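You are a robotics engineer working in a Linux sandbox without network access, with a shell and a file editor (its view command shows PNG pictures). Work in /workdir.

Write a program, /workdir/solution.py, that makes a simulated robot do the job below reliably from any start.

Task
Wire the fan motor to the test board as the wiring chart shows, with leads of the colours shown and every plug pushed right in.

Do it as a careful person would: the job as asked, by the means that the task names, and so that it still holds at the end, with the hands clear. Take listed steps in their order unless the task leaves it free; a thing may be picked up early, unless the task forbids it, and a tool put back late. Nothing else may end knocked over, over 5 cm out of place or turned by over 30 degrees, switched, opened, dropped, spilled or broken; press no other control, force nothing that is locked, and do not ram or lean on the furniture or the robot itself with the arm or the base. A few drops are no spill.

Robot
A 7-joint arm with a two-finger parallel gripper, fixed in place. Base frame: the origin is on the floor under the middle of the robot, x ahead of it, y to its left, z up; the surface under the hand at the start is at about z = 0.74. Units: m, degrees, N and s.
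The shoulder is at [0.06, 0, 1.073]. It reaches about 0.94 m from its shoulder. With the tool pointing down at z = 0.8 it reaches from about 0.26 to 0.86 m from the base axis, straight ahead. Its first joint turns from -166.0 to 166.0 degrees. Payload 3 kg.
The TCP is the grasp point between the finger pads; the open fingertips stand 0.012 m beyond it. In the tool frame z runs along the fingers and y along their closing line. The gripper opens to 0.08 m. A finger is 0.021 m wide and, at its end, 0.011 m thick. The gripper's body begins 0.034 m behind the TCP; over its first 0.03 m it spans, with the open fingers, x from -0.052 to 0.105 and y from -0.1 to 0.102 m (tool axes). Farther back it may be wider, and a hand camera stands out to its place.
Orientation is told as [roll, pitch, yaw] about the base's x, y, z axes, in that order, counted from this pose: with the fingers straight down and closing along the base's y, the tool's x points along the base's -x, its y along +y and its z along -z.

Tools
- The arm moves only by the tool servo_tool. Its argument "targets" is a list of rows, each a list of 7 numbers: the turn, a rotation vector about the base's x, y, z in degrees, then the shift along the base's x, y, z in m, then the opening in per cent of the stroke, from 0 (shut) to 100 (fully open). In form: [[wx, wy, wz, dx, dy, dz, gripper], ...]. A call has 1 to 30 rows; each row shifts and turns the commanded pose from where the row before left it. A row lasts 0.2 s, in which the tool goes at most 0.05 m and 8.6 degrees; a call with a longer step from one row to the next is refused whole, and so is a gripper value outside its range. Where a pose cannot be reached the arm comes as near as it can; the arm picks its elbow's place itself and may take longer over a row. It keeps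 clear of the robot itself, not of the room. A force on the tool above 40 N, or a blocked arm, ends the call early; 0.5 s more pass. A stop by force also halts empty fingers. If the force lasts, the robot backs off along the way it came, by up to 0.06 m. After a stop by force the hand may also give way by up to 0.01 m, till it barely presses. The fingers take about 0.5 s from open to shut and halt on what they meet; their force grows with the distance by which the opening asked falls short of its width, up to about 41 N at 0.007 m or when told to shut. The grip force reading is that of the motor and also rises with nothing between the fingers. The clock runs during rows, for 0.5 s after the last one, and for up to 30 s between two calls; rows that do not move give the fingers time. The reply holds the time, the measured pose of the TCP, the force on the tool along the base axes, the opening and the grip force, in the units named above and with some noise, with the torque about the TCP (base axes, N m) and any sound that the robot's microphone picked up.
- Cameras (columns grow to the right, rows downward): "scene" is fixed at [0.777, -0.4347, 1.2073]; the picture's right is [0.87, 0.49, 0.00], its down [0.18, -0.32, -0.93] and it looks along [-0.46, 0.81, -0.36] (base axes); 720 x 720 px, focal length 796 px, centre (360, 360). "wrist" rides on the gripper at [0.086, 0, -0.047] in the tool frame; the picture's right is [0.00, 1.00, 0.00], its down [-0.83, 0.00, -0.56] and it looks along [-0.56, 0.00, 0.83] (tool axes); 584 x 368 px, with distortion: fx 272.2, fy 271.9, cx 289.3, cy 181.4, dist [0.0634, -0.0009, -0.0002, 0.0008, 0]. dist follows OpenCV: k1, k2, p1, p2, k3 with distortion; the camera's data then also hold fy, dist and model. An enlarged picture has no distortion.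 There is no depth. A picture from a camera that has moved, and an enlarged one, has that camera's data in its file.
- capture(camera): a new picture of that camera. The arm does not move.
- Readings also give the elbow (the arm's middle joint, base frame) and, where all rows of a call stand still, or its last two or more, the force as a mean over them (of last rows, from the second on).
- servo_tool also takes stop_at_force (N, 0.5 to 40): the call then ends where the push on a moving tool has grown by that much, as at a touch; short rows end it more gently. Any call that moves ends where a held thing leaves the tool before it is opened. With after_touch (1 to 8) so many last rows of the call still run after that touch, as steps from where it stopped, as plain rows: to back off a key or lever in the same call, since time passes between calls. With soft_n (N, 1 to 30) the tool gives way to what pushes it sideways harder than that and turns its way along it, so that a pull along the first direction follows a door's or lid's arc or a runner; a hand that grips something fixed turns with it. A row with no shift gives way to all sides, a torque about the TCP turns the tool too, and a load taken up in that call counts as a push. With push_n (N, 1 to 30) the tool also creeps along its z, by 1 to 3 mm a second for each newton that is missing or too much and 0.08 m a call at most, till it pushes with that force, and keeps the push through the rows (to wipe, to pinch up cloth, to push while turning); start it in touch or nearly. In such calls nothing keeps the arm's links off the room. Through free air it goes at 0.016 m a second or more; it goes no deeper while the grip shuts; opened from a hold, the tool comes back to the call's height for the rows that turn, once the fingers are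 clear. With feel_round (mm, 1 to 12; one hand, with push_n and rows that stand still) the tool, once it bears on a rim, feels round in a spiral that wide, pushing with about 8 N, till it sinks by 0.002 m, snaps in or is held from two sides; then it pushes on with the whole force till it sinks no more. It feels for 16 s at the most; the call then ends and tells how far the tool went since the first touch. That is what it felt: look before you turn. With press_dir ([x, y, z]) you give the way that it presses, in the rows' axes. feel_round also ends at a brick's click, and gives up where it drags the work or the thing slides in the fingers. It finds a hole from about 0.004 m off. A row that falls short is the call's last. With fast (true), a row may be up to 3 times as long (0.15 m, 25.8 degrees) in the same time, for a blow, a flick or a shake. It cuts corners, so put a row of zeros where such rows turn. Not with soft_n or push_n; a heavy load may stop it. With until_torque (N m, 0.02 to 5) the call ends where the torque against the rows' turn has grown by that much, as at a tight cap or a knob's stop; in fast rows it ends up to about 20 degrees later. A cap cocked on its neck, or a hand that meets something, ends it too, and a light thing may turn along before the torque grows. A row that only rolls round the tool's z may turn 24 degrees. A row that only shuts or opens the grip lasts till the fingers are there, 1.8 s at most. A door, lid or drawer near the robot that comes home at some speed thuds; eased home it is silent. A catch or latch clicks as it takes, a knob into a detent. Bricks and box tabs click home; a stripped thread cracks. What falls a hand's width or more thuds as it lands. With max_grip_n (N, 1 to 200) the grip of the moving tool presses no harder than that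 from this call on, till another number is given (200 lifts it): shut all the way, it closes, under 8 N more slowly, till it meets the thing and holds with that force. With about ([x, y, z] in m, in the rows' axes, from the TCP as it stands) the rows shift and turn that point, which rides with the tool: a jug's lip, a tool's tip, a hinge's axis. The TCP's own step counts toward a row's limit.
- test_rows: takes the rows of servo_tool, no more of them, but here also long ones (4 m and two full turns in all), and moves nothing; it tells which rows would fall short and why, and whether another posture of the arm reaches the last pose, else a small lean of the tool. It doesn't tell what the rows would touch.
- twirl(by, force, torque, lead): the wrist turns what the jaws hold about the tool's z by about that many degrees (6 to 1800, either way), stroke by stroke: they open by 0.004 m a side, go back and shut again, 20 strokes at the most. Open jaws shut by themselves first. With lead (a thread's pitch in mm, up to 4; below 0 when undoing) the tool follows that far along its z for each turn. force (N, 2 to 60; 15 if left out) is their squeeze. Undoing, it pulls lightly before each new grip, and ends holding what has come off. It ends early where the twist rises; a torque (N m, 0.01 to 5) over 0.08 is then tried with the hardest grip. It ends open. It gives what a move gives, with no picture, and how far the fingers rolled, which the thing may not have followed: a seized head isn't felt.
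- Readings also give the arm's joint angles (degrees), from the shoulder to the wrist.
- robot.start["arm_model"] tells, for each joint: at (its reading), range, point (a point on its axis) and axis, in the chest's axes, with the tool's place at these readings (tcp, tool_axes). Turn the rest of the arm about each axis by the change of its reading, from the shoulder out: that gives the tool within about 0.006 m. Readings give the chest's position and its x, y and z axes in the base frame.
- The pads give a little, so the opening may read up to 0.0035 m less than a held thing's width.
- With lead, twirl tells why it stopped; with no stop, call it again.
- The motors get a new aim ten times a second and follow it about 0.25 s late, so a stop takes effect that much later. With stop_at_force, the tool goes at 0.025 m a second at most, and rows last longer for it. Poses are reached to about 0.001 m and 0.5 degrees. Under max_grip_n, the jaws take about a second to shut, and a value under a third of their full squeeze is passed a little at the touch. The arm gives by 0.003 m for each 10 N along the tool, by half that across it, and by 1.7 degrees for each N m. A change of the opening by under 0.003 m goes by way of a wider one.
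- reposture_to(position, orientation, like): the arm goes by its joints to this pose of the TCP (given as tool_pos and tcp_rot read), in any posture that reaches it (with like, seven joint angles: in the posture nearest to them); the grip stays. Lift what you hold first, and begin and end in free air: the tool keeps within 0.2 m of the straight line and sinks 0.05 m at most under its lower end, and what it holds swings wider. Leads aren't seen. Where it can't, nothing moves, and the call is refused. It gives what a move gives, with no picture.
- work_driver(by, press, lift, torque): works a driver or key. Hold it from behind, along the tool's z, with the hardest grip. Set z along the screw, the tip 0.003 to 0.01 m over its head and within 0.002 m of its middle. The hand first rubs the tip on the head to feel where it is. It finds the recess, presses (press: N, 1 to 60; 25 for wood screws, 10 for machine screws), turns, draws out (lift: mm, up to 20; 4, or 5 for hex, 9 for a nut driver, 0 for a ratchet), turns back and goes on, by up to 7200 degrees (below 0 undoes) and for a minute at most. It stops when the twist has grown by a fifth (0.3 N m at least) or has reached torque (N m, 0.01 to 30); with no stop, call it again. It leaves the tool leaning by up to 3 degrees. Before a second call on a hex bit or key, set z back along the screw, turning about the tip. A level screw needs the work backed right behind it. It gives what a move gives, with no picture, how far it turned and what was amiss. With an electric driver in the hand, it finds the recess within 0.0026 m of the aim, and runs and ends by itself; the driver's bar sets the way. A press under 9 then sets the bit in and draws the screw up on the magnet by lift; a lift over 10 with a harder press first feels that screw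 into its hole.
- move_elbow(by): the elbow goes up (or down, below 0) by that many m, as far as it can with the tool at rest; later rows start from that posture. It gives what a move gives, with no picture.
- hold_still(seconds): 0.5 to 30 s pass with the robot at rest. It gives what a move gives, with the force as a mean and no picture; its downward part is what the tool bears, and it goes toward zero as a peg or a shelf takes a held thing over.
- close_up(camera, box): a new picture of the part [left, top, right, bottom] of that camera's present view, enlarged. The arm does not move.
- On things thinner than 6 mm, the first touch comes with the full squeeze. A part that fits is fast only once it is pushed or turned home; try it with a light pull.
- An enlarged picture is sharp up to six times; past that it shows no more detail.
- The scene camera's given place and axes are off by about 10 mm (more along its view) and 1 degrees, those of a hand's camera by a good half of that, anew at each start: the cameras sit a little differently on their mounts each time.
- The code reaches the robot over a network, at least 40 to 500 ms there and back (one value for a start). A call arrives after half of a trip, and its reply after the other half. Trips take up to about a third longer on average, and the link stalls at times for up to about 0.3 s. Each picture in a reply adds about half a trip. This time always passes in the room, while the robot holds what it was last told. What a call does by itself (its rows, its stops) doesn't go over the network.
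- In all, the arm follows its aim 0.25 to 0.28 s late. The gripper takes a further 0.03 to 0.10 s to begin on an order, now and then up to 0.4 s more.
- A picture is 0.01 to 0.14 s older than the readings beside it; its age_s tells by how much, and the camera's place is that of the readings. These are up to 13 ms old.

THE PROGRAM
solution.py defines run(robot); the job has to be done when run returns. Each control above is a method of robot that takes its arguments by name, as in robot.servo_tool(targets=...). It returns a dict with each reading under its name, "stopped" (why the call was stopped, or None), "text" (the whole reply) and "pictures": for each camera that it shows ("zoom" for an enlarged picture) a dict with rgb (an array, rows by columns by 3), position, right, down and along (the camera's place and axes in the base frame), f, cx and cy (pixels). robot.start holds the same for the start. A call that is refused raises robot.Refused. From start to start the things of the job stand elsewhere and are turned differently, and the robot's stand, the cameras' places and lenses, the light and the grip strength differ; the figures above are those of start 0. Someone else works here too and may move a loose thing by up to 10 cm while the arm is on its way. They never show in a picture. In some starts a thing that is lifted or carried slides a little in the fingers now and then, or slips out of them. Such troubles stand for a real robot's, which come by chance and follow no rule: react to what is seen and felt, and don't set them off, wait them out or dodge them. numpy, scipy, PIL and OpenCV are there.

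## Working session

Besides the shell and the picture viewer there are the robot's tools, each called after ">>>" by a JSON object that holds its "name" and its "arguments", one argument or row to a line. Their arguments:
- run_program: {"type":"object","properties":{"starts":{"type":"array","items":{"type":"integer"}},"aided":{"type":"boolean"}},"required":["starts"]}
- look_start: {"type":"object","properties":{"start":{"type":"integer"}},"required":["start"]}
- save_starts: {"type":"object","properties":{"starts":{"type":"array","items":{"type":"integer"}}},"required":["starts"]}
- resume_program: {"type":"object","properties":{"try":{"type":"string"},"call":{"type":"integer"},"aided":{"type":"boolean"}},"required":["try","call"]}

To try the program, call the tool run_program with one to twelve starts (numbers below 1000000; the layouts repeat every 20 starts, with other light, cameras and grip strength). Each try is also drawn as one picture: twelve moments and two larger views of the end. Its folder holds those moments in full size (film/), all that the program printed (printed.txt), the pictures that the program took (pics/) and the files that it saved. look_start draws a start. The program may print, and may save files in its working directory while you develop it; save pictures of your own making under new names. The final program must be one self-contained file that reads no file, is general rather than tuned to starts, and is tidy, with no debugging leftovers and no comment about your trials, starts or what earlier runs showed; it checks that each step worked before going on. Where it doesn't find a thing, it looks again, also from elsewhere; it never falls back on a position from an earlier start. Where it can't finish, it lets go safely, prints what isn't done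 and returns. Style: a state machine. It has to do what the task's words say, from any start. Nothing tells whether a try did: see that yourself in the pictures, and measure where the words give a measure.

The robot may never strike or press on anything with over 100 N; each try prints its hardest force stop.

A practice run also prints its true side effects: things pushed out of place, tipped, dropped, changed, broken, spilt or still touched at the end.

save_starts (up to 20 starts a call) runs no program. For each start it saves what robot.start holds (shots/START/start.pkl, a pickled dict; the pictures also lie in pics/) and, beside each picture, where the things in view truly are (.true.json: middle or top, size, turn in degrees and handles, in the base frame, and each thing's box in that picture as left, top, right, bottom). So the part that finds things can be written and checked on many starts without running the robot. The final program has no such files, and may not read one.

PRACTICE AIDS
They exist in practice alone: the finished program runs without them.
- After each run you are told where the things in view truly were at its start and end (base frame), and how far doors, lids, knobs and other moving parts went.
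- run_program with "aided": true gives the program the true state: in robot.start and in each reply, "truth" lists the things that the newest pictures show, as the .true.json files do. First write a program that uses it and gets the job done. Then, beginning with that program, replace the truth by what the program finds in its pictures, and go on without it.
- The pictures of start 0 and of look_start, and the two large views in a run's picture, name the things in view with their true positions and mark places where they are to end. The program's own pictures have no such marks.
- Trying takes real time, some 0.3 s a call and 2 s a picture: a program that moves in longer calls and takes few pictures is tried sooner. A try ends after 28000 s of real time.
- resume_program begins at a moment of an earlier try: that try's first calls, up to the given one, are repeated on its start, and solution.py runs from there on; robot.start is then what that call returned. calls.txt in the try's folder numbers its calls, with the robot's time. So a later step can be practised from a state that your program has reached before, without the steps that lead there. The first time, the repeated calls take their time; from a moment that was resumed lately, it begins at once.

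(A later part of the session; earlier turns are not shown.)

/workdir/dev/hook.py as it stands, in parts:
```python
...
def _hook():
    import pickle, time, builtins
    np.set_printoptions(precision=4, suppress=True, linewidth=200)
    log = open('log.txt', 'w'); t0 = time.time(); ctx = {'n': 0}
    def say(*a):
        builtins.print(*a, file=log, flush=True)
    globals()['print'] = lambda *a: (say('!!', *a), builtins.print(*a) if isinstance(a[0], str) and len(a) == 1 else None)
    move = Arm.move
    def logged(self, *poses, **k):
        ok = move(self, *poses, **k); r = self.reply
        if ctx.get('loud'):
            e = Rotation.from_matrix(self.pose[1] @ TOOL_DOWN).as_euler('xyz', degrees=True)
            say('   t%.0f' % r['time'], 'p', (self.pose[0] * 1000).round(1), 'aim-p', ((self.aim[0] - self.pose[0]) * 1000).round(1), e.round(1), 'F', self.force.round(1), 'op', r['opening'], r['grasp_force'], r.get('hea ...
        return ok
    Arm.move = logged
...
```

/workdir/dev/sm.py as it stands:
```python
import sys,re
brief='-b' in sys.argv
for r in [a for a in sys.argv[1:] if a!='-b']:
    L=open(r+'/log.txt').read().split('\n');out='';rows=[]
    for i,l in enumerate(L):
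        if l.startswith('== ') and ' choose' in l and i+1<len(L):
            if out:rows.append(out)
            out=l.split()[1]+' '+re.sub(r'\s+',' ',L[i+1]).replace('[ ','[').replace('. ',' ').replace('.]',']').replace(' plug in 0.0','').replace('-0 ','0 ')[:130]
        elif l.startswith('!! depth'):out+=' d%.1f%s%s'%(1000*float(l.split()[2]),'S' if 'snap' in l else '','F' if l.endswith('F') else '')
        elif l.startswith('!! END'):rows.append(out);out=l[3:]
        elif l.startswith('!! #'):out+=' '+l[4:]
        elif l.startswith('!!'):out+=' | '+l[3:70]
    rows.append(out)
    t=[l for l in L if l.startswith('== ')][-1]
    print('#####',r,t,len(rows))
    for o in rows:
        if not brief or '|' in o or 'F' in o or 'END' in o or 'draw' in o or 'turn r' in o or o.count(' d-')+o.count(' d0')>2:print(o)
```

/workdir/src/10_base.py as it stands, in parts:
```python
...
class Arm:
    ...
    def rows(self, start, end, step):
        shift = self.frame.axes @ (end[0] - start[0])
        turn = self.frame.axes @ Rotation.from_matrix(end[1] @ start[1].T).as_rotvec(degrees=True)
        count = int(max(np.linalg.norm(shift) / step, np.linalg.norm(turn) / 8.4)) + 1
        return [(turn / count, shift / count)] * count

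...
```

>>> {"name": "run_program", "arguments": {
  "starts": [100,101,102,103,104,105,106,107,108,109]
}}

```text
start 100: the program ran to its end; ended at 1599 s after 1045 calls; force stops 0; side effects: none; picture: runs/011_start100/film.png
truly, at the start (base frame, m): red test lead middle [0.235, 0.388, 0.743]; red plug middle [0.251, 0.514, 0.746], turned -23.0 degrees; red plug middle [0.294, 0.512, 0.746], turned -20.0 degrees; yellow test lead middle [0.254, 0.372, 0.743]; yellow plug middle [0.333, 0.48, 0.746], turned -45.0 degrees; yellow plug middle [0.359, 0.451, 0.746], turned -44.0 degrees; red test lead middle [0.329, 0.288, 0.742]; red plug middle [0.381, 0.41, 0.746], turned -32.0 degrees; red plug middle [0.415, 0.389, 0.746], turned -32.0 degrees; black test lead middle [0.336, 0.199, 0.742]; black plug middle [0.399, 0.316, 0.746], turned -37.0 degrees; black plug middle [0.431, 0.292, 0.746], turned -37.0 degrees; red test lead middle [0.447, 0.137, 0.744]; red plug middle [0.489, 0.261, 0.746], turned -32.0 degrees; red plug middle [0.527, 0.246, 0.746], turned -32.0 degrees; yellow test lead middle [0.431, 0.093, 0.743]
truly, at the end (base frame, m): red test lead middle [0.414, 0.221, 0.745]; red plug middle [0.323, 0.312, 0.746], turned 38.0 degrees; red plug middle [0.329, 0.323, 0.746], turned 38.0 degrees; yellow test lead middle [0.525, 0.197, 0.762]; yellow plug middle [0.685, 0.186, 0.785], turned -45.0 degrees; yellow plug middle [0.524, 0.346, 0.785], turned -45.0 degrees; red test lead middle [0.376, 0.379, 0.751]; red plug middle [0.341, 0.529, 0.785], turned -45.0 degrees; red plug middle [0.434, 0.44, 0.746], turned 38.0 degrees; black test lead middle [0.497, 0.242, 0.762]; black plug middle [0.606, 0.264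, 0.785], turned -45.0 degrees; black plug middle [0.498, 0.372, 0.785], turned -45.0 degrees; red test lead middle [0.466, 0.133, 0.743]; red plug middle [0.491, 0.263, 0.746], turned -15.0 degrees; red plug middle [0.528, 0.25, 0.746], turned -22.0 degrees; yellow test lead middle [0.529, 0.171, 0.759]
Setback: no plug that is still wanted was seen within reach.
Setback: no plug that is still wanted was seen within reach.
Setback: no plug that is still wanted was seen within reach.
Setback: no plug that is still wanted was seen within reach.
Setback: no plug that is still wanted was seen within reach.
Setback: no plug that is still wanted was seen within reach.
Setback: no plug that is still wanted was seen within reach.
Setback: no plug that is still wanted was seen within reach.
Setback: no plug that is still wanted was seen within reach.
Setback: no plug that is still wanted was seen within reach.
Setback: no plug that is still wanted was seen within reach.
Setback: no plug that is still wanted was seen within reach.
Setback: no plug that is still wanted was seen within reach.
Setback: no plug that is still wanted was seen within reach.
Setback: no plug that is still wanted was seen within reach.
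Setback: no plug that is still wanted was seen within reach.
Setback: no plug that is still wanted was seen within reach.
Setback: no plug that is still wanted was seen within reach.
Setback: no plug that is still wanted was seen within reach.
Setback: no plug that is still wanted was seen within reach.
Setback: no plug that is still wanted was seen within reach.
Setback: no plug that is still wanted was seen within reach.
Setback: no plug that is still wanted was seen within reach.
Setback: no plug that is still wanted was seen within reach.
Setback: no plug that is still wanted was seen within reach.
Setback: no plug that is still wanted was seen within reach.
Not done: the red lead from socket 1 to socket 5.
Not done: the red lead from socket 2 to socket 3.
Not done: the red lead from socket 4 to socket 7.
Not done: the red lead from socket 6 to socket 12.

start 101: the program ran to its end; ended at 955 s after 559 calls; force stops 0; side effects: none; picture: runs/011_start101/film.png
truly, at the start (base frame, m): red test lead middle [0.152, 0.527, 0.742]; red plug middle [0.271, 0.586, 0.746], turned -73.0 degrees; red plug middle [0.282, 0.547, 0.746], turned -73.0 degrees; yellow test lead middle [0.274, 0.484, 0.742]; yellow plug middle [0.343, 0.597, 0.746], turned -40.0 degrees; yellow plug middle [0.374, 0.571, 0.746], turned -40.0 degrees; red test lead middle [0.342, 0.392, 0.742]; red plug middle [0.421, 0.502, 0.746], turned -44.0 degrees; red plug middle [0.446, 0.469, 0.746], turned -52.0 degrees; black test lead middle [0.376, 0.337, 0.742]; black plug middle [0.468, 0.434, 0.746], turned -54.0 degrees; black plug middle [0.491, 0.401, 0.746], turned -57.0 degrees; red test lead middle [0.434, 0.27, 0.742]; red plug middle [0.521, 0.37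, 0.746], turned -50.0 degrees; red plug middle [0.547, 0.34, 0.746], turned -50.0 degrees; yellow test lead middle [0.453, 0.201, 0.742]
truly, at the end (base frame, m): red test lead middle [0.307, 0.524, 0.763]; red plug middle [0.377, 0.635, 0.785], turned -45.0 degrees; red plug middle [0.403, 0.609, 0.785], turned -45.0 degrees; yellow test lead middle [0.564, 0.303, 0.764]; yellow plug middle [0.72, 0.291, 0.785], turned -45.0 degrees; yellow plug middle [0.56, 0.452, 0.785], turned -45.0 degrees; red test lead middle [0.35, 0.516, 0.764]; red plug middle [0.455, 0.556, 0.785], turned -45.0 degrees; red plug middle [0.351, 0.661, 0.785], turned -45.0 degrees; black test lead middle [0.49, 0.353, 0.761]; black plug middle [0.534, 0.478, 0.785], turned -45.0 degrees; black plug middle [0.642, 0.37, 0.785], turned -45.0 degrees; red test lead middle [0.383, 0.46, 0.76]; red plug middle [0.507, 0.504, 0.785], turned -45.0 degrees; red plug middle [0.429, 0.583, 0.785], turned -45.0 degrees; yellow test lead middle [0.539, 0.306, 0.76]

start 102: the program ran to its end; ended at 3335 s after 1955 calls; force stops 6, the hardest at 52 N; side effects: none; picture: runs/011_start102/film.png
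truly, at the start (base frame, m): red test lead middle [0.109, 0.603, 0.742]; red plug middle [0.195, 0.706, 0.746], turned -55.0 degrees; red plug middle [0.218, 0.673, 0.746], turned -55.0 degrees; yellow test lead middle [0.169, 0.517, 0.742]; yellow plug middle [0.232, 0.633, 0.746], turned -37.0 degrees; yellow plug middle [0.264, 0.609, 0.746], turned -37.0 degrees; red test lead middle [0.247, 0.456, 0.742]; red plug middle [0.329, 0.561, 0.746], turned -47.0 degrees; red plug middle [0.356, 0.531, 0.746], turned -47.0 degrees; black test lead middle [0.322, 0.364, 0.742]; black plug middle [0.372, 0.486, 0.746], turned -31.0 degrees; black plug middle [0.407, 0.466, 0.746], turned -35.0 degrees; red test lead middle [0.316, 0.308, 0.743]; red plug middle [0.406, 0.41, 0.746], turned -43.0 degrees; red plug middle [0.424, 0.379, 0.746], turned -46.0 degrees; yellow test lead middle [0.344, 0.198, 0.742]
truly, at the end (base frame, m): red test lead middle [0.212, 0.553, 0.76]; red plug middle [0.27, 0.671, 0.785], turned -45.0 degrees; red plug middle [0.297, 0.644, 0.785], turned -45.0 degrees; yellow test lead middle [0.456, 0.396, 0.776]; yellow plug middle [0.614, 0.327, 0.785], turned -45.0 degrees; yellow plug middle [0.454, 0.487, 0.785], turned -45.0 degrees; red test lead middle [0.274, 0.487, 0.762]; red plug middle [0.323, 0.618, 0.785], turned -45.0 degrees; red plug middle [0.401, 0.54, 0.785], turned -45.0 degrees; black test lead middle [0.388, 0.381, 0.761]; black plug middle [0.427, 0.514, 0.785], turned -45.0 degrees; black plug middle [0.535, 0.405, 0.785], turned -45.0 degrees; red test lead middle [0.346, 0.289, 0.742]; red plug middle [0.408, 0.406, 0.746], turned -29.0 degrees; red plug middle [0.418, 0.396, 0.746], turned -34.0 degrees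; yellow test lead middle [0.442, 0.331, 0.764]
Setback: the plug did not go home in socket 12.
The plug has come out of socket 11.
Setback: the lead caught on something.
Setback: the fingers did not get down round the lead.
Setback: the fingers did not get down round the lead.
Setback: the fingers did not get down round the lead.
Setback: the fingers did not get down round the lead.
Setback: the fingers did not get down round the lead.
Setback: the fingers did not get down round the lead.
Setback: the fingers did not get down round the lead.
Setback: the fingers did not get down round the lead.
Setback: the plug is no longer where it was.
Setback: the fingers did not get down round the lead.
Setback: no plug that is still wanted was seen within reach.
Setback: the fingers did not get down round the lead.
Setback: the fingers did not get down round the lead.
Setback: the fingers closed on no plug.
Setback: the fingers did not get down round the lead.
Setback: the fingers did not get down round the lead.
Setback: the fingers closed on no plug.
Setback: the fingers did not get down round the lead.
Setback: the fingers closed on no plug.
The plug has come out of socket 12.
Setback: no plug that is still wanted was seen within reach.
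Setback: no plug that is still wanted was seen within reach.
Setback: no plug that is still wanted was seen within reach.
Setback: the fingers closed on no plug.
Setback: no plug that is still wanted was seen within reach.
Not done: the red lead from socket 1 to socket 5.
Not done: the red lead from socket 6 to socket 12.

start 103: the program ran to its end; ended at 1120 s after 682 calls; force stops 0; side effects: none; picture: runs/011_start103/film.png
truly, at the start (base frame, m): red test lead middle [0.226, 0.396, 0.742]; red plug middle [0.287, 0.513, 0.746], turned -36.0 degrees; red plug middle [0.319, 0.49, 0.746], turned -36.0 degrees; yellow test lead middle [0.232, 0.316, 0.742]; yellow plug middle [0.313, 0.422, 0.746], turned -45.0 degrees; yellow plug middle [0.34, 0.393, 0.746], turned -46.0 degrees; red test lead middle [0.315, 0.3, 0.742]; red plug middle [0.4, 0.403, 0.746], turned -48.0 degrees; red plug middle [0.427, 0.373, 0.746], turned -48.0 degrees; black test lead middle [0.364, 0.249, 0.742]; black plug middle [0.452, 0.348, 0.746], turned -50.0 degrees; black plug middle [0.478, 0.317, 0.746], turned -50.0 degrees; red test lead middle [0.412, 0.211, 0.742]; red plug middle [0.515, 0.294, 0.746], turned -60.0 degrees; red plug middle [0.535, 0.26, 0.746], turned -60.0 degrees; yellow test lead middle [0.461, 0.044, 0.744]
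truly, at the end (base frame, m): red test lead middle [0.258, 0.431, 0.761]; red plug middle [0.341, 0.529, 0.785], turned -45.0 degrees; red plug middle [0.367, 0.503, 0.785], turned -45.0 degrees; yellow test lead middle [0.533, 0.196, 0.766]; yellow plug middle [0.685, 0.186, 0.785], turned -46.0 degrees; yellow plug middle [0.524, 0.346, 0.785], turned -45.0 degrees; red test lead middle [0.341, 0.395, 0.779]; red plug middle [0.419, 0.45, 0.785], turned -45.0 degrees; red plug middle [0.315, 0.555, 0.785], turned -45.0 degrees; black test lead middle [0.451, 0.254, 0.76]; black plug middle [0.498, 0.372, 0.785], turned -45.0 degrees; black plug middle [0.606, 0.264, 0.785], turned -45.0 degrees; red test lead middle [0.363, 0.356, 0.763]; red plug middle [0.393, 0.477, 0.785], turned -45.0 degrees; red plug middle [0.472, 0.398, 0.785], turned -45.0 degrees; yellow test lead middle [0.527, 0.171, 0.761]
Setback: the fingers did not get down round the lead.
Setback: the plug is no longer where it was.
Setback: the plug is no longer where it was.
Setback: the plug is no longer where it was.
Setback: the lead caught on something.

start 104: the program ran to its end; ended at 2753 s after 1450 calls; force stops 3, the hardest at 61 N; side effects: none; picture: runs/011_start104/film.png
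truly, at the start (base frame, m): red test lead middle [0.23, 0.5, 0.743]; red plug middle [0.273, 0.626, 0.746], turned -28.0 degrees; red plug middle [0.308, 0.606, 0.746], turned -30.0 degrees; yellow test lead middle [0.226, 0.452, 0.743]; yellow plug middle [0.329, 0.536, 0.746], turned -58.0 degrees; yellow plug middle [0.349, 0.502, 0.746], turned -60.0 degrees; red test lead middle [0.305, 0.455, 0.743]; red plug middle [0.402, 0.54, 0.746], turned -61.0 degrees; red plug middle [0.43, 0.51, 0.746], turned -59.0 degrees; black test lead middle [0.381, 0.31, 0.742]; black plug middle [0.444, 0.427, 0.746], turned -37.0 degrees; black plug middle [0.476, 0.403, 0.746], turned -37.0 degrees; red test lead middle [0.426, 0.241, 0.742]; red plug middle [0.506, 0.347, 0.746], turned -46.0 degrees; red plug middle [0.534, 0.319, 0.746], turned -46.0 degrees; yellow test lead middle [0.508, 0.192, 0.742]
truly, at the end (base frame, m): red test lead middle [0.413, 0.514, 0.776]; red plug middle [0.377, 0.635, 0.785], turned -45.0 degrees; red plug middle [0.342, 0.571, 0.747], turned 66.0 degrees; yellow test lead middle [0.557, 0.36, 0.778]; yellow plug middle [0.56, 0.452, 0.785], turned -45.0 degrees; yellow plug middle [0.72, 0.291, 0.785], turned -45.0 degrees; red test lead middle [0.416, 0.514, 0.783]; red plug middle [0.35, 0.661, 0.785], turned -45.0 degrees; red plug middle [0.455, 0.556, 0.785], turned -45.0 degrees; black test lead middle [0.487, 0.369, 0.751]; black plug middle [0.533, 0.478, 0.785], turned -45.0 degrees; black plug middle [0.632, 0.281, 0.746], turned -96.0 degrees; red test lead middle [0.439, 0.442, 0.767]; red plug middle [0.506, 0.503, 0.785], turned -45.0 degrees; red plug middle [0.429, 0.583, 0.785], turned -44.0 degrees; yellow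 test lead middle [0.536, 0.32, 0.757]
Setback: the fingers did not get down round the lead.
Setback: the fingers did not get down round the lead.
Setback: the fingers did not get down round the lead.
Setback: the fingers did not get down round the lead.
Setback: the fingers did not get down round the lead.
Setback: the fingers did not get down round the lead.
Setback: the fingers did not get down round the lead.
Setback: the lead caught on something.
Setback: the fingers did not get down round the lead.
The plug has come out of socket 11.
Setback: the plug is no longer where it was.
Setback: the lead caught on something.
The plug has come out of socket 12.
Setback: no plug that is still wanted was seen within reach.
Setback: no plug that is still wanted was seen within reach.
Setback: no plug that is still wanted was seen within reach.
Setback: no plug that is still wanted was seen within reach.
Setback: no plug that is still wanted was seen within reach.
Setback: no plug that is still wanted was seen within reach.
Setback: no plug that is still wanted was seen within reach.
Setback: no plug that is still wanted was seen within reach.
Setback: no plug that is still wanted was seen within reach.
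Setback: no plug that is still wanted was seen within reach.
Setback: no plug that is still wanted was seen within reach.
Setback: no plug that is still wanted was seen within reach.
Setback: no plug that is still wanted was seen within reach.
Setback: no plug that is still wanted was seen within reach.
Setback: no plug that is still wanted was seen within reach.
Not done: the red lead from socket 2 to socket 3.
Not done: the black lead from socket 8 to socket 11.

start 105: the program ran to its end; ended at 1729 s after 1220 calls; force stops 0; side effects: none; picture: runs/011_start105/film.png
truly, at the start (base frame, m): red test lead middle [0.217, 0.61, 0.742]; red plug middle [0.298, 0.715, 0.746], turned -46.0 degrees; red plug middle [0.325, 0.686, 0.746], turned -46.0 degrees; yellow test lead middle [0.298, 0.524, 0.743]; yellow plug middle [0.379, 0.632, 0.746], turned -43.0 degrees; yellow plug middle [0.385, 0.616, 0.746], turned -34.0 degrees; red test lead middle [0.336, 0.495, 0.743]; red plug middle [0.434, 0.576, 0.746], turned -63.0 degrees; red plug middle [0.459, 0.555, 0.746], turned -60.0 degrees; black test lead middle [0.392, 0.403, 0.742]; black plug middle [0.472, 0.509, 0.746], turned -45.0 degrees; black plug middle [0.5, 0.48, 0.746], turned -46.0 degrees; red test lead middle [0.407, 0.337, 0.742]; red plug middle [0.504, 0.428, 0.746], turned -55.0 degrees; red plug middle [0.526, 0.395, 0.746], turned -55.0 degrees; yellow test lead middle [0.464, 0.288, 0.742]
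truly, at the end (base frame, m): red test lead middle [0.302, 0.599, 0.761]; red plug middle [0.376, 0.706, 0.785], turned -45.0 degrees; red plug middle [0.403, 0.68, 0.785], turned -45.0 degrees; yellow test lead middle [0.298, 0.534, 0.743]; yellow plug middle [0.379, 0.632, 0.746], turned -43.0 degrees; yellow plug middle [0.393, 0.628, 0.746], turned -47.0 degrees; red test lead middle [0.328, 0.59, 0.765]; red plug middle [0.455, 0.627, 0.785], turned -45.0 degrees; red plug middle [0.35, 0.732, 0.785], turned -45.0 degrees; black test lead middle [0.484, 0.434, 0.761]; black plug middle [0.533, 0.549, 0.785], turned -45.0 degrees; black plug middle [0.642, 0.441, 0.785], turned -45.0 degrees; red test lead middle [0.401, 0.519, 0.76]; red plug middle [0.507, 0.575, 0.785], turned -45.0 degrees; red plug middle [0.429, 0.653, 0.785], turned -45.0 degrees; yellow test lead middle [0.464, 0.288, 0.742]
Setback: the fingers did not get down round the lead.
Setback: the plug is no longer where it was.
Setback: no plug that is still wanted was seen within reach.
Setback: no plug that is still wanted was seen within reach.
Setback: no plug that is still wanted was seen within reach.
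Setback: no plug that is still wanted was seen within reach.
Setback: no plug that is still wanted was seen within reach.
Setback: no plug that is still wanted was seen within reach.
Setback: no plug that is still wanted was seen within reach.
Setback: no plug that is still wanted was seen within reach.
Setback: no plug that is still wanted was seen within reach.
Setback: no plug that is still wanted was seen within reach.
Setback: no plug that is still wanted was seen within reach.
Setback: no plug that is still wanted was seen within reach.
Setback: no plug that is still wanted was seen within reach.
Setback: no plug that is still wanted was seen within reach.
Setback: no plug that is still wanted was seen within reach.
Setback: no plug that is still wanted was seen within reach.
Setback: no plug that is still wanted was seen within reach.
Setback: no plug that is still wanted was seen within reach.
Setback: no plug that is still wanted was seen within reach.
Setback: no plug that is still wanted was seen within reach.
Setback: no plug that is still wanted was seen within reach.
Setback: no plug that is still wanted was seen within reach.
Setback: no plug that is still wanted was seen within reach.
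Setback: no plug that is still wanted was seen within reach.
Not done: the yellow lead from socket 9 to socket 14.
Not done: the yellow lead from socket 10 to socket 13.

start 106: the program ran to its end; ended at 1283 s after 722 calls; force stops 0; side effects: none; picture: runs/011_start106/film.png
truly, at the start (base frame, m): red test lead middle [0.238, 0.35, 0.742]; red plug middle [0.299, 0.468, 0.746], turned -36.0 degrees; red plug middle [0.331, 0.444, 0.746], turned -36.0 degrees; yellow test lead middle [0.312, 0.336, 0.742]; yellow plug middle [0.391, 0.442, 0.746], turned -45.0 degrees; yellow plug middle [0.419, 0.414, 0.746], turned -45.0 degrees; red test lead middle [0.407, 0.262, 0.742]; red plug middle [0.445, 0.389, 0.746], turned -25.0 degrees; red plug middle [0.482, 0.372, 0.746], turned -29.0 degrees; black test lead middle [0.453, 0.199, 0.744]; black plug middle [0.513, 0.31, 0.746], turned 160.0 degrees; black plug middle [0.545, 0.295, 0.746], turned 137.0 degrees; red test lead middle [0.449, 0.164, 0.742]; red plug middle [0.543, 0.257, 0.746], turned -54.0 degrees; red plug middle [0.566, 0.225, 0.746], turned -54.0 degrees; yellow test lead middle [0.522, 0.061, 0.742]
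truly, at the end (base frame, m): red test lead middle [0.331, 0.428, 0.761]; red plug middle [0.412, 0.529, 0.785], turned -45.0 degrees; red plug middle [0.438, 0.503, 0.785], turned -45.0 degrees; yellow test lead middle [0.603, 0.262, 0.79]; yellow plug middle [0.595, 0.346, 0.785], turned -45.0 degrees; yellow plug middle [0.755, 0.186, 0.785], turned -46.0 degrees; red test lead middle [0.465, 0.409, 0.787]; red plug middle [0.491, 0.45, 0.785], turned -44.0 degrees; red plug middle [0.386, 0.555, 0.785], turned -43.0 degrees; black test lead middle [0.545, 0.317, 0.779]; black plug middle [0.569, 0.372, 0.785], turned 135.0 degrees; black plug middle [0.677, 0.264, 0.785], turned 135.0 degrees; red test lead middle [0.479, 0.336, 0.766]; red plug middle [0.543, 0.398, 0.785], turned -45.0 degrees; red plug middle [0.464, 0.477, 0.785], turned -44.0 degrees; yellow test lead middle [0.569, 0.22, 0.763]
Setback: the fingers did not get down round the lead.
Setback: the plug is no longer where it was.
Setback: the lead caught on something.

start 107: the program ran to its end; ended at 1141 s after 742 calls; force stops 0; side effects: none; picture: runs/011_start107/film.png
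truly, at the start (base frame, m): red test lead middle [0.189, 0.433, 0.742]; red plug middle [0.277, 0.533, 0.746], turned -50.0 degrees; red plug middle [0.302, 0.502, 0.746], turned -50.0 degrees; yellow test lead middle [0.264, 0.351, 0.742]; yellow plug middle [0.323, 0.47, 0.746], turned -35.0 degrees; yellow plug middle [0.356, 0.447, 0.746], turned -35.0 degrees; red test lead middle [0.272, 0.277, 0.742]; red plug middle [0.347, 0.387, 0.746], turned -43.0 degrees; red plug middle [0.376, 0.359, 0.746], turned -43.0 degrees; black test lead middle [0.359, 0.208, 0.742]; black plug middle [0.418, 0.327, 0.746], turned -35.0 degrees; black plug middle [0.451, 0.304, 0.746], turned -35.0 degrees; red test lead middle [0.455, 0.18, 0.742]; red plug middle [0.519, 0.296, 0.746], turned -38.0 degrees; red plug middle [0.55, 0.271, 0.746], turned -38.0 degrees; yellow test lead middle [0.43, 0.095, 0.743]
truly, at the end (base frame, m): red test lead middle [0.27, 0.419, 0.761]; red plug middle [0.341, 0.529, 0.785], turned -45.0 degrees; red plug middle [0.367, 0.503, 0.785], turned -45.0 degrees; yellow test lead middle [0.548, 0.255, 0.774]; yellow plug middle [0.684, 0.185, 0.785], turned -45.0 degrees; yellow plug middle [0.524, 0.346, 0.785], turned -45.0 degrees; red test lead middle [0.277, 0.417, 0.762]; red plug middle [0.315, 0.555, 0.785], turned -45.0 degrees; red plug middle [0.419, 0.451, 0.785], turned -45.0 degrees; black test lead middle [0.465, 0.229, 0.763]; black plug middle [0.498, 0.372, 0.785], turned -45.0 degrees; black plug middle [0.606, 0.264, 0.785], turned -45.0 degrees; red test lead middle [0.356, 0.348, 0.762]; red plug middle [0.472, 0.398, 0.785], turned -45.0 degrees; red plug middle [0.393, 0.477, 0.785], turned -45.0 degrees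; yellow test lead middle [0.517, 0.176, 0.762]
Setback: the plug is no longer where it was.
Setback: the fingers did not get down between the cables.
Setback: the lead caught on something.
Setback: the plug is no longer where it was.
Setback: the plug is no longer where it was.

start 108: the program ran to its end; ended at 922 s after 548 calls; force stops 0; side effects: none; picture: runs/011_start108/film.png
truly, at the start (base frame, m): red test lead middle [0.254, 0.54, 0.742]; red plug middle [0.359, 0.622, 0.746], turned -61.0 degrees; red plug middle [0.378, 0.587, 0.746], turned -61.0 degrees; yellow test lead middle [0.332, 0.46, 0.742]; yellow plug middle [0.433, 0.547, 0.746], turned -58.0 degrees; yellow plug middle [0.454, 0.513, 0.746], turned -58.0 degrees; red test lead middle [0.431, 0.383, 0.742]; red plug middle [0.494, 0.498, 0.746], turned -36.0 degrees; red plug middle [0.527, 0.475, 0.746], turned -36.0 degrees; black test lead middle [0.462, 0.325, 0.742]; black plug middle [0.543, 0.431, 0.746], turned -47.0 degrees; black plug middle [0.571, 0.401, 0.746], turned -47.0 degrees; red test lead middle [0.555, 0.294, 0.742]; red plug middle [0.631, 0.403, 0.746], turned -43.0 degrees; red plug middle [0.66, 0.376, 0.746], turned -44.0 degrees; yellow test lead middle [0.546, 0.16, 0.742]
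truly, at the end (base frame, m): red test lead middle [0.36, 0.543, 0.76]; red plug middle [0.447, 0.635, 0.785], turned -45.0 degrees; red plug middle [0.473, 0.609, 0.785], turned -45.0 degrees; yellow test lead middle [0.624, 0.367, 0.784]; yellow plug middle [0.63, 0.452, 0.785], turned -45.0 degrees; yellow plug middle [0.79, 0.292, 0.785], turned -47.0 degrees; red test lead middle [0.476, 0.516, 0.786]; red plug middle [0.526, 0.556, 0.785], turned -45.0 degrees; red plug middle [0.421, 0.66, 0.785], turned -42.0 degrees; black test lead middle [0.561, 0.353, 0.761]; black plug middle [0.604, 0.478, 0.785], turned -45.0 degrees; black plug middle [0.712, 0.37, 0.785], turned -45.0 degrees; red test lead middle [0.513, 0.449, 0.771]; red plug middle [0.578, 0.504, 0.785], turned -45.0 degrees; red plug middle [0.5, 0.583, 0.785], turned -45.0 degrees; yellow test lead middle [0.612, 0.299, 0.76]
Setback: the fingers did not get down round the lead.

start 109: the program ran to its end; ended at 2466 s after 1265 calls; force stops 0; side effects: none; picture: runs/011_start109/film.png
truly, at the start (base frame, m): red test lead middle [0.259, 0.241, 0.742]; red plug middle [0.329, 0.353, 0.746], turned -41.0 degrees; red plug middle [0.36, 0.327, 0.746], turned -41.0 degrees; yellow test lead middle [0.276, 0.35, 0.742]; yellow plug middle [0.322, 0.474, 0.746], turned -28.0 degrees; yellow plug middle [0.357, 0.455, 0.746], turned -29.0 degrees; red test lead middle [0.365, 0.258, 0.742]; red plug middle [0.411, 0.383, 0.746], turned -29.0 degrees; red plug middle [0.446, 0.364, 0.746], turned -29.0 degrees; black test lead middle [0.418, 0.153, 0.743]; black plug middle [0.464, 0.282, 0.746], turned -26.0 degrees; black plug middle [0.491, 0.257, 0.746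], turned -26.0 degrees; red test lead middle [0.456, 0.14, 0.743]; red plug middle [0.539, 0.236, 0.746], turned -47.0 degrees; red plug middle [0.57, 0.215, 0.746], turned -51.0 degrees; yellow test lead middle [0.404, 0.069, 0.743]
truly, at the end (base frame, m): red test lead middle [0.413, 0.377, 0.789]; red plug middle [0.35, 0.52, 0.785], turned -45.0 degrees; red plug middle [0.455, 0.415, 0.785], turned -44.0 degrees; yellow test lead middle [0.548, 0.221, 0.78]; yellow plug middle [0.72, 0.15, 0.785], turned -46.0 degrees; yellow plug middle [0.56, 0.311, 0.785], turned -45.0 degrees; red test lead middle [0.4, 0.369, 0.776]; red plug middle [0.377, 0.494, 0.785], turned -45.0 degrees; red plug middle [0.403, 0.467, 0.785], turned -45.0 degrees; black test lead middle [0.452, 0.244, 0.748]; black plug middle [0.474, 0.362, 0.746], turned -26.0 degrees; black plug middle [0.512, 0.338, 0.746], turned -71.0 degrees; red test lead middle [0.445, 0.3, 0.764]; red plug middle [0.507, 0.363, 0.785], turned -45.0 degrees; red plug middle [0.429, 0.441, 0.785], turned -45.0 degrees; yellow test lead middle [0.534, 0.184, 0.762]
Setback: the plug did not go home in socket 10.
Setback: the fingers did not get down round the lead.
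Setback: the plug is no longer where it was.
Setback: no plug that is still wanted was seen within reach.
Setback: no plug that is still wanted was seen within reach.
Setback: no plug that is still wanted was seen within reach.
Setback: no plug that is still wanted was seen within reach.
Setback: no plug that is still wanted was seen within reach.
Setback: no plug that is still wanted was seen within reach.
Setback: no plug that is still wanted was seen within reach.
Setback: no plug that is still wanted was seen within reach.
Setback: no plug that is still wanted was seen within reach.
Setback: no plug that is still wanted was seen within reach.
Setback: no plug that is still wanted was seen within reach.
Setback: no plug that is still wanted was seen within reach.
Setback: no plug that is still wanted was seen within reach.
Setback: no plug that is still wanted was seen within reach.
Setback: no plug that is still wanted was seen within reach.
Setback: no plug that is still wanted was seen within reach.
Setback: no plug that is still wanted was seen within reach.
Setback: no plug that is still wanted was seen within reach.
Setback: no plug that is still wanted was seen within reach.
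Setback: no plug that is still wanted was seen within reach.
Setback: no plug that is still wanted was seen within reach.
Setback: no plug that is still wanted was seen within reach.
Setback: no plug that is still wanted was seen within reach.
Not done: the black lead from socket 8 to socket 11.
```

```bash
cd /workdir; python3 - <<'E'
p='dev/hook.py';s=open(p).read()
s=s.replace("builtins.print(*a) if isinstance(a[0], str) and len(a) == 1 else None","builtins.print(*a) if str(a[0]).startswith('Not') else None")
open(p,'w').write(s)
p='dev/sm.py';s=open(p).read()
s=s.replace("    for o in rows:\n","    rows=[o for k,o in enumerate(rows) if not(k and o.split()[1:]==rows[k-1].split()[1:])]\n    for o in rows:\n        o=o.replace('Setback: ','').replace('the fingers ','').replace('the plug ','').replace('no plug that is still wanted was seen within reach','NOPLUG').replace('did not get down','not down')\n")
open(p,'w').write(s)
E
python3 dev/sm.py runs/011_start100 runs/011_start105 runs/011_start109; python3 dev/sm.py -b runs/011_start10{1,3,6,7,8}
```

```text
##### runs/011_start100 == 125 withdraw t=1588 real=2393 35
5  yellow [-132 -445 6] yaw -8 -> 13 cost 0.00 gap 0.024 [0 -6 -8] [-135.5 -444.7 14 ] entry [-1 0 14] d-5.5 d-1.0S
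14  yellow [-125 -405 6] yaw -12 -> 10 cost 0.51 gap 0.024 [0 -6 -12] [-128.4 -404.1 17.2] entry [-1 0 11] d-4.5 d-1.0S
23  black [-118 -269 6] yaw 8 -> 8 cost 0.00 gap 0.024 [0 -6 8] [-121.7 -269.1 14 ] entry [-1 0 14] d-3.7 d-0.3S
32  black [-123 -227 6] yaw 3 -> 11 cost 0.57 gap 0.024 [0 -6 3] [-126.8 -227.6 17.2] entry [-1 0 11] d-16.3 d-1.0F d-1.0S
41  yellow [-56 -106 6] yaw 1 -> 9 cost 0.00 gap 0.024 [0 -6 1] [-59.7 -105.6 14 ] entry [-1 0 14] d-4.4 d-0.9S
50  yellow [-30 -63 6] yaw 11 -> 14 cost 3.15 gap 0.016 [0 -6 11] [-70.7 -71.2 13.4] entry [-1 0 11] draw clear 3.15
56  yellow [-77 -60 6] yaw 14 -> 14 cost 0.00 gap 0.024 [0 -6 14] [-79.8 -60.3 14 ] entry [-1 0 14] d-16.4 d-1.3F d-1.3S
65  red [-72 -154 6] yaw 35 -> 2 cost 0.21 gap 0.027 [0 -6 27] [-74.8 -156.3 14 ] entry [-1 -1 14] d-15.7 d-0.4F d-0.4S
74  red [-72 -154 6] yaw 35 -> 2 cost 0.21 gap 0.027 [0 -6 27] [-74.8 -156.3 14 ] entry [-1 -1 14] | NOPLUG.
END 7 2r0.8(-0.8) 8b0.2(-0.1) 9y0.9(-0.6) 10y0.9(-0.9) 11b0.3(-0.8) 13y0.8(-1.2) 14y0.8(-0.8) | Not done: the red lead from socket 1 to socket 5. | Not done: the red lead from socket 2 to socket 3. | Not done: the red lead from socket 4 to socket 7. | Not done: the red lead from socket 6 to socket 12.
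##### runs/011_start105 == 155 withdraw t=1723 real=2386 38
5  red [-64 -15 6] yaw -2 -> 3 cost 0.00 gap 0.024 [0 -6 -2] [-67.5 -14.9 14 ] entry [-1 0 14] d-4.9 d-0.6S
14  red [-62 25 6] yaw 1 -> 2 cost 0.17 gap 0.024 [0 -11 1] [-66.4 24.9 14.8] entry [-3 0 14] d-4.3 d0.1S
23  red [-62 -201 6] yaw -15 -> 7 cost 0.00 gap 0.024 [0 -6 -15] [-64.8 -199.9 14 ] entry [-1 0 14] | not down round the lead.
27  red [-64 -168 6] yaw -17 -> 5 cost 0.20 gap 0.027 [0 -6 -9] [-67.3 -166.7 14 ] entry [-1 0 14] d-3.8 d-0.0S
36  red [-48 -203 6] yaw 2 -> 1 cost 0.17 gap 0.024 [0 -11 2] [-52.4 -203.6 14.8] entry [-3 0 14] d-4.7 d-0.0S
45  black [-85 -243 6] yaw 0 -> 8 cost 0.00 gap 0.024 [0 -6 -0] [-88.2 -243.2 14 ] entry [-1 0 14] d-16.6 d0.0F d-0.0S
54  black [-84 -284 6] yaw 4 -> 11 cost 0.02 gap 0.024 [0 -6 4] [-87.8 -284.4 14 ] entry [-1 0 14] d-3.1 d0.1S
63  red [-120 -322 6] yaw -10 -> 7 cost 0.00 gap 0.024 [0 -6 -10] [-123.3 -321.7 14 ] entry [-1 0 14] d-15.6 d-0.4F d-0.2S
72  red [-127 -362 6] yaw -9 -> 4 cost 2.55 gap 0.024 [0 -6 -9] [-130.4 -361.5 14 ] entry [21 6 14] | is no longer where it was.
75  red [-127 -362 6] yaw -9 -> 4 cost 3.25 gap 0.016 [0 -6 -17] [-183.4 -349.9 13.4] entry [-1 0 7] draw clear 3.25
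81  red [-175 -374 6] yaw -30 -> 4 cost 0.50 gap 0.024 [0 -6 -30] [-178.4 -371.8 17.2] entry [-1 1 11] d-4.0 d0.2S
90  red [-88 -499 6] yaw 23 -> 12 cost 0.01 gap 0.024 [0 -6 23] [-91.5 -500 14 ] entry [-1 -1 14] d-4.5 d-0.0S
99  red [-71 -537 6] yaw 10 -> 6 cost 0.00 gap 0.024 [0 -6 10] [-74.6 -537.3 14 ] entry [-1 0 14] d-4.1 d-0.1S
108  red [-71 -537 6] yaw 10 -> 6 cost 0.00 gap 0.024 [0 -6 10] [-74.6 -537.3 14 ] entry [-1 0 14] | NOPLUG.
END 10 1r0.9(-0.1) 2r0.8(-1.0) 3r0.9(-0.8) 4r0.9(-1.0) 5r0.8(-1.2) 6r0.8(-0.8) 7r0.8(-0.9) 8b0.2(-1.6) 11b0.3(-1.3) 12r0.8(-0.7) | Not done: the yellow lead from socket 9 to socket 14. | Not done: the yellow lead from socket 10 to socket 13.
##### runs/011_start109 == 174 withdraw t=2458 real=3642 39
5  red [-67 -140 6] yaw 16 -> 2 cost 0.00 gap 0.024 [0 -6 16] [-70.3 -141.3 14 ] entry [-1 0 14] d-2.5 d0.1S
14  red [-54 -179 6] yaw -4 -> 3 cost 0.00 gap 0.024 [0 -6 -4] [-57.4 -179.2 14 ] entry [-1 0 14] d-2.6 d0.1S
23  red [-80 -334 6] yaw -2 -> 7 cost 0.00 gap 0.024 [0 -6 -2] [-83.7 -334.3 14 ] entry [-1 0 14] d-4.4 d-0.2S
32  red [-67 -371 6] yaw 1 -> 4 cost 0.00 gap 0.024 [0 -6 1] [-70.1 -370.7 14 ] entry [-1 0 14] d-3.8 d0.3S
41  red [-122 -497 6] yaw 34 -> 12 cost 0.04 gap 0.024 [0 -6 34] [-124.6 -498.9 14 ] entry [-1 -1 14] d-16.2 d-0.2F d-0.3S
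50  red [-96 -533 6] yaw 11 -> 6 cost 0.00 gap 0.024 [0 -6 11] [-99.3 -533.6 14 ] entry [-1 0 14] d-3.8 d0.0S
59  yellow [-176 -420 6] yaw -54 -> 13 cost 0.27 gap 0.024 [0 -6 -54] [-177.9 -417.7 14 ] entry [-1 1 14] d-17.0 d-1.7F d-1.6S
68  yellow [-135 -305 8] yaw -88 -> 10 cost 2.02 gap 0.027 [0 2 -80] [-135.4 -302.3 15.5] entry [-4 5 14] d-4.4 d-3.1 d-2.5 d-7.7 | did not go home in socket 10.
77  yellow [-153 -423 6] yaw -52 -> 10 cost 0.23 gap 0.024 [0 -6 -52] [-155.5 -420.5 14 ] entry [-1 1 14] d-16.2 d-1.9F d-1.9S
86  red [-143 -143 6] yaw 4 -> 5 cost 0.00 gap 0.024 [0 -6 4] [-146.1 -143.3 14 ] entry [-1 0 14] d-4.6 d0.2S
95  red [-146 -103 6] yaw 3 -> 1 cost 0.55 gap 0.024 [0 -6 3] [-149.4 -102.8 17.2] entry [2 0 11] d-15.5 d0.2F d0.2S
104  yellow [-54 -51 6] yaw 16 -> 9 cost 1.96 gap 0.027 [0 -11 8] [-58.1 -52.2 14.8] entry [-2 -6 14] | not down round the lead.
108  yellow [-54 -51 6] yaw 17 -> 9 cost 2.76 gap 0.027 [0 -11 9] [-58.5 -52.2 14.8] entry [-6 -1 14] plug in 1.6 d-3.5 d-0.2S
117  yellow [-65 -12 6] yaw 14 -> 14 cost 3.43 gap 0.016 [0 -6 30] [-134.3 -35.8 13.4] entry [-1 0 6] draw clear 3.35 | is no longer where it was.
120  yellow [-65 -12 6] yaw 14 -> 14 cost 2.79 gap 0.027 [0 -6 6] [-68.1 -13 14 ] entry [-4 27 14] d-4.3 d-0.4S
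129  yellow [-65 -12 6] yaw 14 -> 14 cost 2.79 gap 0.027 [0 -6 6] [-68.1 -13 14 ] entry [-4 27 14] | NOPLUG.
END 12 1r0.9(0.4) 2r0.6(-0.2) 3r0.6(-0.2) 4r0.8(-1.3) 5r0.8(-0.2) 6r0.9(-0.9) 7r0.8(-1.1) 9y0.9(-0.7) 10y0.9(-0.8) 12r0.9(-1.1) 13y0.9(-1.2) 14y0.8(-1.4) | Not done: the black lead from socket 8 to socket 11.
##### runs/011_start101 == 137 withdraw t=947 real=1558 16
14  red [-101 -367 6] yaw -25 -> 4 cost 0.01 gap 0.024 [0 -6 -25] [-103.7 -365.9 14 ] entry [-1 1 14] d-16.1 d-0.4F d-0.5S
77  red [-48 -511 6] yaw -1 -> 12 cost 0.99 gap 0.027 [0 -11 7] [-51.9 -511.1 14.8] entry [-3 0 14] d-19.1 d-2.4F d-2.4S
86  red [-47 -550 6] yaw -2 -> 6 cost 0.17 gap 0.024 [0 -11 -2] [-51.3 -550.3 14.8] entry [-3 0 14] d-15.3 d0.4F d0.4S
104  yellow [-63 -41 6] yaw 4 -> 14 cost 1.28 gap 0.024 [0 -6 4] [-66.7 -41 14 ] entry [8 -3 14] d-17.2 d-0.4F d-0.4S
113  red [-141 -29 6] yaw -26 -> 3 cost 0.24 gap 0.027 [0 -6 -34] [-144.4 -27.8 14 ] entry [-1 1 14] d-17.3 d-1.0F d-1.1S
122  red [-111 17 6] yaw 17 -> 2 cost 3.26 gap 0.016 [0 -6 25] [-165.2 -1.7 13.4] entry [-1 0 11] draw clear 3.25
128  red [-159 4 6] yaw 32 -> 2 cost 1.63 gap 0.024 [0 -6 32] [-162 1.8 14 ] entry [-1 -1 14] plug in 1.6 d-17.1 d-0.3F d-0.4S
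END 14 1r0.9(0.1) 2r0.9(-0.8) 3r0.9(-1.0) 4r0.9(-1.1) 5r0.9(-1.0) 6r0.9(-0.7) 7r0.9(-0.7) 8b0.2(-0.1) 9y0.9(-0.7) 10y0.8(-0.9) 11b0.3(-4.2) 12r0.9(-0.6) 13y0.8(-0.2) 14y0.7(-0.6)
##### runs/011_start103 == 163 withdraw t=1117 real=1798 22
41  red [-56 -325 6] yaw -15 -> 7 cost 0.00 gap 0.024 [0 -6 -15] [-59.5 -324.2 14 ] entry [-1 0 14] | not down round the lead.
54  black [-67 -284 6] yaw -1 -> 11 cost 0.23 gap 0.024 [0 -6 -1] [-70.5 -283.8 14 ] entry [-1 0 14] | is no longer where it was.
66  red [-66 -364 6] yaw -15 -> 7 cost 0.00 gap 0.024 [0 -6 -15] [-69.7 -362.9 14 ] entry [-1 0 14] d-15.9 d-0.3F d-0.3S
75  red [-50 -324 6] yaw -47 -> 4 cost 3.72 gap 0.019 [0 -11 -31] [-91.7 -282 14.1] entry [-1 1 8] draw clear 3.25
81  red [-82 -308 6] yaw -55 -> 4 cost 2.50 gap 0.034 [0 -16 -31] [-85.7 -304.3 15.4] entry [-3 2 14] d-12.3 d-7.3F d-7.3S
99  yellow [-151 -404 6] yaw -3 -> 10 cost 0.00 gap 0.024 [0 -6 -3] [-154.5 -404.2 14 ] entry [-1 0 14] d-15.9 d-0.4F d-0.4S
108  red [-130 -502 6] yaw -37 -> 12 cost 0.56 gap 0.024 [0 -6 -37] [-132.6 -499.6 17.2] entry [1 -1 11] | is no longer where it was.
111  red [-139 -546 6] yaw -12 -> 12 cost 0.00 gap 0.024 [0 -6 -12] [-142.7 -545.3 14 ] entry [-1 0 14] | is no longer where it was.
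114  red [-130 -502 6] yaw -36 -> 12 cost 2.17 gap 0.024 [0 -6 -36] [-132.8 -499.5 17.2] entry [4 -3 11] plug in 1.6 d-15.8 d-1.2F d-1.2S
141  yellow [-107 -92 6] yaw 31 -> 14 cost 1.67 gap 0.017 [0 -6 31] [-109.9 -93.6 14 ] entry [8 1 14] | the lead caught on something.
148  yellow [-133 -192 6] yaw 8 -> 14 cost 3.33 gap 0.016 [0 -6 40] [-186.7 -209.2 13.4] entry [-1 -1 11] draw clear 3.25
154  yellow [-187 -174 9] yaw 56 -> 14 cost 1.99 gap 0.017 [0 5 56] [-188.4 -175.2 17.3] entry [-9 -14 14] d-16.9 d-0.5F d-0.5S
END 14 1r0.0(0.0) 2r0.9(-0.2) 3r0.9(-0.3) 4r0.9(-0.5) 5r0.6(-1.4) 6r0.8(-0.4) 7r0.8(-0.6) 8b0.3(-2.2) 9y0.9(-0.1) 10y0.9(-0.2) 11b0.4(-0.4) 12r0.8(-0.5) 13y0.9(-0.2) 14y0.0(0.0)
##### runs/011_start106 == 175 withdraw t=1278 real=2449 23
14  red [-136 -1 6] yaw 11 -> 2 cost 1.50 gap 0.031 [0 -16 27] [-141.1 -2.3 15.4] entry [-4 -2 14] d-19.7 d-4.2F d-4.3S
32  red [-75 -199 6] yaw 16 -> 1 cost 0.00 gap 0.024 [0 -6 16] [-77.8 -199.5 14 ] entry [-1 0 14] d-16.2 d-0.3F d-0.3S
41  red [-113 -321 6] yaw -9 -> 7 cost 0.40 gap 0.024 [0 -6 -9] [-116.7 -320.9 17.2] entry [-1 0 11] | not down round the lead.
72  black [-70 -302 6] yaw -59 -> 11 cost 3.46 gap 0.034 [0 -16 -35] [-75.7 -294.3 15.4] entry [-3 2 14] plug in 0.7 d-19.2 d-13.0F d-12.9S
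90  red [-52 -488 6] yaw -35 -> 6 cost 3.92 gap 0.016 [0 -6 -23] [-128.1 -440.3 13.4] entry [-9 4 5] draw clear 3.45
105  yellow [-90 -124 6] yaw 0 -> 9 cost 1.32 gap 0.024 [0 -6 -0] [-93.7 -123.8 14 ] entry [29 3 14] | is no longer where it was.
117  red [-120 -361 6] yaw -9 -> 4 cost 2.06 gap 0.017 [0 -6 -9] [-123.2 -360.5 17.2] entry [-9 -14 11] | the lead caught on something.
124  red [-149 -146 6] yaw 45 -> 4 cost 0.49 gap 0.024 [0 -6 45] [-151.3 -149 17.2] entry [-1 -1 11] d-16.8 d-0.0F d0.1S
142  yellow [-63 -134 6] yaw 73 -> 14 cost 5.99 gap 0.016 [0 -6 41] [-102.9 -212.7 13.4] entry [-18 28 5] draw clear 3.45
148  yellow [-52 -138 6] yaw 58 -> 14 cost 4.40 gap 0.016 [0 -6 34] [-110.1 -205.4 13.4] entry [-11 10 6] draw clear 3.45
154  yellow [-49 -144 6] yaw 49 -> 14 cost 4.51 gap 0.016 [0 -11 37] [-102.5 -196 14.1] entry [-12 10 6] draw clear 3.35
160  yellow [-48 -145 6] yaw 47 -> 14 cost 5.41 gap 0.019 [0 -16 31] [-92.3 -185.6 14.8] entry [-20 6 7] draw clear 3.25
END 14 1r0.0(0.0) 2r0.9(-0.3) 3r0.9(-0.3) 4r0.9(-0.3) 5r0.9(-0.2) 6r0.9(-0.1) 7r0.9(-0.2) 8b0.0(-2.1) 9y0.9(-1.0) 10y0.9(-0.5) 11b0.1(-0.4) 12r0.9(-0.2) 13y0.8(-0.1) 14y0.0(0.0)
##### runs/011_start107 == 163 withdraw t=1138 real=2043 22
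5  yellow [-61 -106 6] yaw 10 -> 9 cost 0.00 gap 0.024 [0 -6 10] [-64.5 -106.7 14 ] entry [-1 0 14] d-15.5 d-0.3F d-0.4S
14  yellow [-68 -67 6] yaw 33 -> 14 cost 0.21 gap 0.027 [0 -6 25] [-70.7 -68.6 14 ] entry [-1 -1 14] d-16.8 d-1.1F d-1.2S
23  red [-60 -28 6] yaw -5 -> 3 cost 0.00 gap 0.024 [0 -6 -5] [-63.8 -28 14 ] entry [-1 0 14] d-17.3 d-0.6F d-0.7S
59  red [-53 -327 6] yaw 8 -> 7 cost 0.24 gap 0.024 [0 -6 8] [-56.1 -327.9 14 ] entry [-1 0 14] d-17.2 d-0.6F d-0.6S
68  red [-46 -368 6] yaw 13 -> 4 cost 0.37 gap 0.027 [0 -11 5] [-49.7 -369.1 14.8] entry [-3 0 14] d-16.4 d-0.8F d-0.9S
77  red [-55 -468 6] yaw -8 -> 12 cost 0.00 gap 0.024 [0 -6 -8] [-58.3 -467.1 14 ] entry [-1 0 14] | is no longer where it was.
89  red [-53 -469 6] yaw 1 -> 6 cost 2.30 gap 0.024 [0 -6 1] [-56.5 -469 14 ] entry [-1 0 14] plug in 1.6 | not down between the cables.
93  red [-53 -469 6] yaw 2 -> 6 cost 3.46 gap 0.016 [0 -6 -6] [-143.1 -469.8 13.4] entry [-1 0 5] draw clear 3.45
99  red [-52 -470 6] yaw 1 -> 6 cost 3.79 gap 0.016 [0 -6 -7] [-125.7 -470.6 13.4] entry [-9 1 5] draw clear 3.35
105  red [-98 -481 6] yaw 7 -> 6 cost 1.56 gap 0.017 [0 -6 7] [-101.4 -481.7 14 ] entry [-25 -3 14] | the lead caught on something.
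121  yellow [-127 -441 6] yaw -10 -> 13 cost 0.00 gap 0.024 [0 -6 -10] [-130.3 -439.9 14 ] entry [-1 0 14] | is no longer where it was.
124  yellow [-128 -410 6] yaw -8 -> 10 cost 0.00 gap 0.024 [0 -6 -8] [-131 -409.3 14 ] entry [-1 0 14] | is no longer where it was.
145  black [-94 -275 6] yaw 9 -> 11 cost 0.59 gap 0.024 [0 -6 9] [-97.4 -275.1 14 ] entry [-3 9 14] d-14.6 d0.5F d0.5S
154  black [-101 -235 6] yaw 31 -> 8 cost 0.26 gap 0.024 [0 -6 31] [-103.7 -236.2 14 ] entry [-1 -1 14] d-17.4 d-1.2F d-1.3S
END 14 1r0.0(0.0) 2r0.9(-0.2) 3r0.9(-0.3) 4r0.9(-0.8) 5r0.9(-0.7) 6r0.9(-0.6) 7r0.9(0.3) 8b0.3(-1.9) 9y0.6(-0.9) 10y0.8(-3.5) 11b0.2(0.4) 12r0.8(-0.1) 13y0.8(-0.6) 14y0.7(-2.8)
##### runs/011_start108 == 135 withdraw t=915 real=1508 16
14  red [-84 18 6] yaw -4 -> 2 cost 0.20 gap 0.027 [0 -6 -12] [-87.5 18.4 14 ] entry [-1 0 14] | not down round the lead.
27  red [-77 -167 6] yaw 9 -> 5 cost 0.00 gap 0.024 [0 -6 9] [-80.6 -167.9 14 ] entry [-1 0 14] d-17.1 d-0.5F d-0.2S
36  red [-71 -207 6] yaw 9 -> 1 cost 0.00 gap 0.024 [0 -6 9] [-73.8 -207.5 14 ] entry [-1 0 14] d-17.0 d-1.5F d-1.4S
54  red [-45 -371 6] yaw -13 -> 4 cost 0.37 gap 0.027 [0 -11 -5] [-49.3 -370.2 14.8] entry [-3 0 14] d-17.1 d-0.2F d0.1S
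END 14 1r0.0(0.0) 2r0.9(-0.5) 3r0.9(-0.5) 4r0.9(-0.5) 5r0.9(-0.6) 6r0.9(-0.6) 7r0.9(-0.4) 8b0.3(-1.7) 9y0.9(-0.3) 10y0.9(-0.0) 11b0.3(-0.7) 12r0.9(-0.7) 13y0.8(-0.4) 14y0.0(0.0)
```

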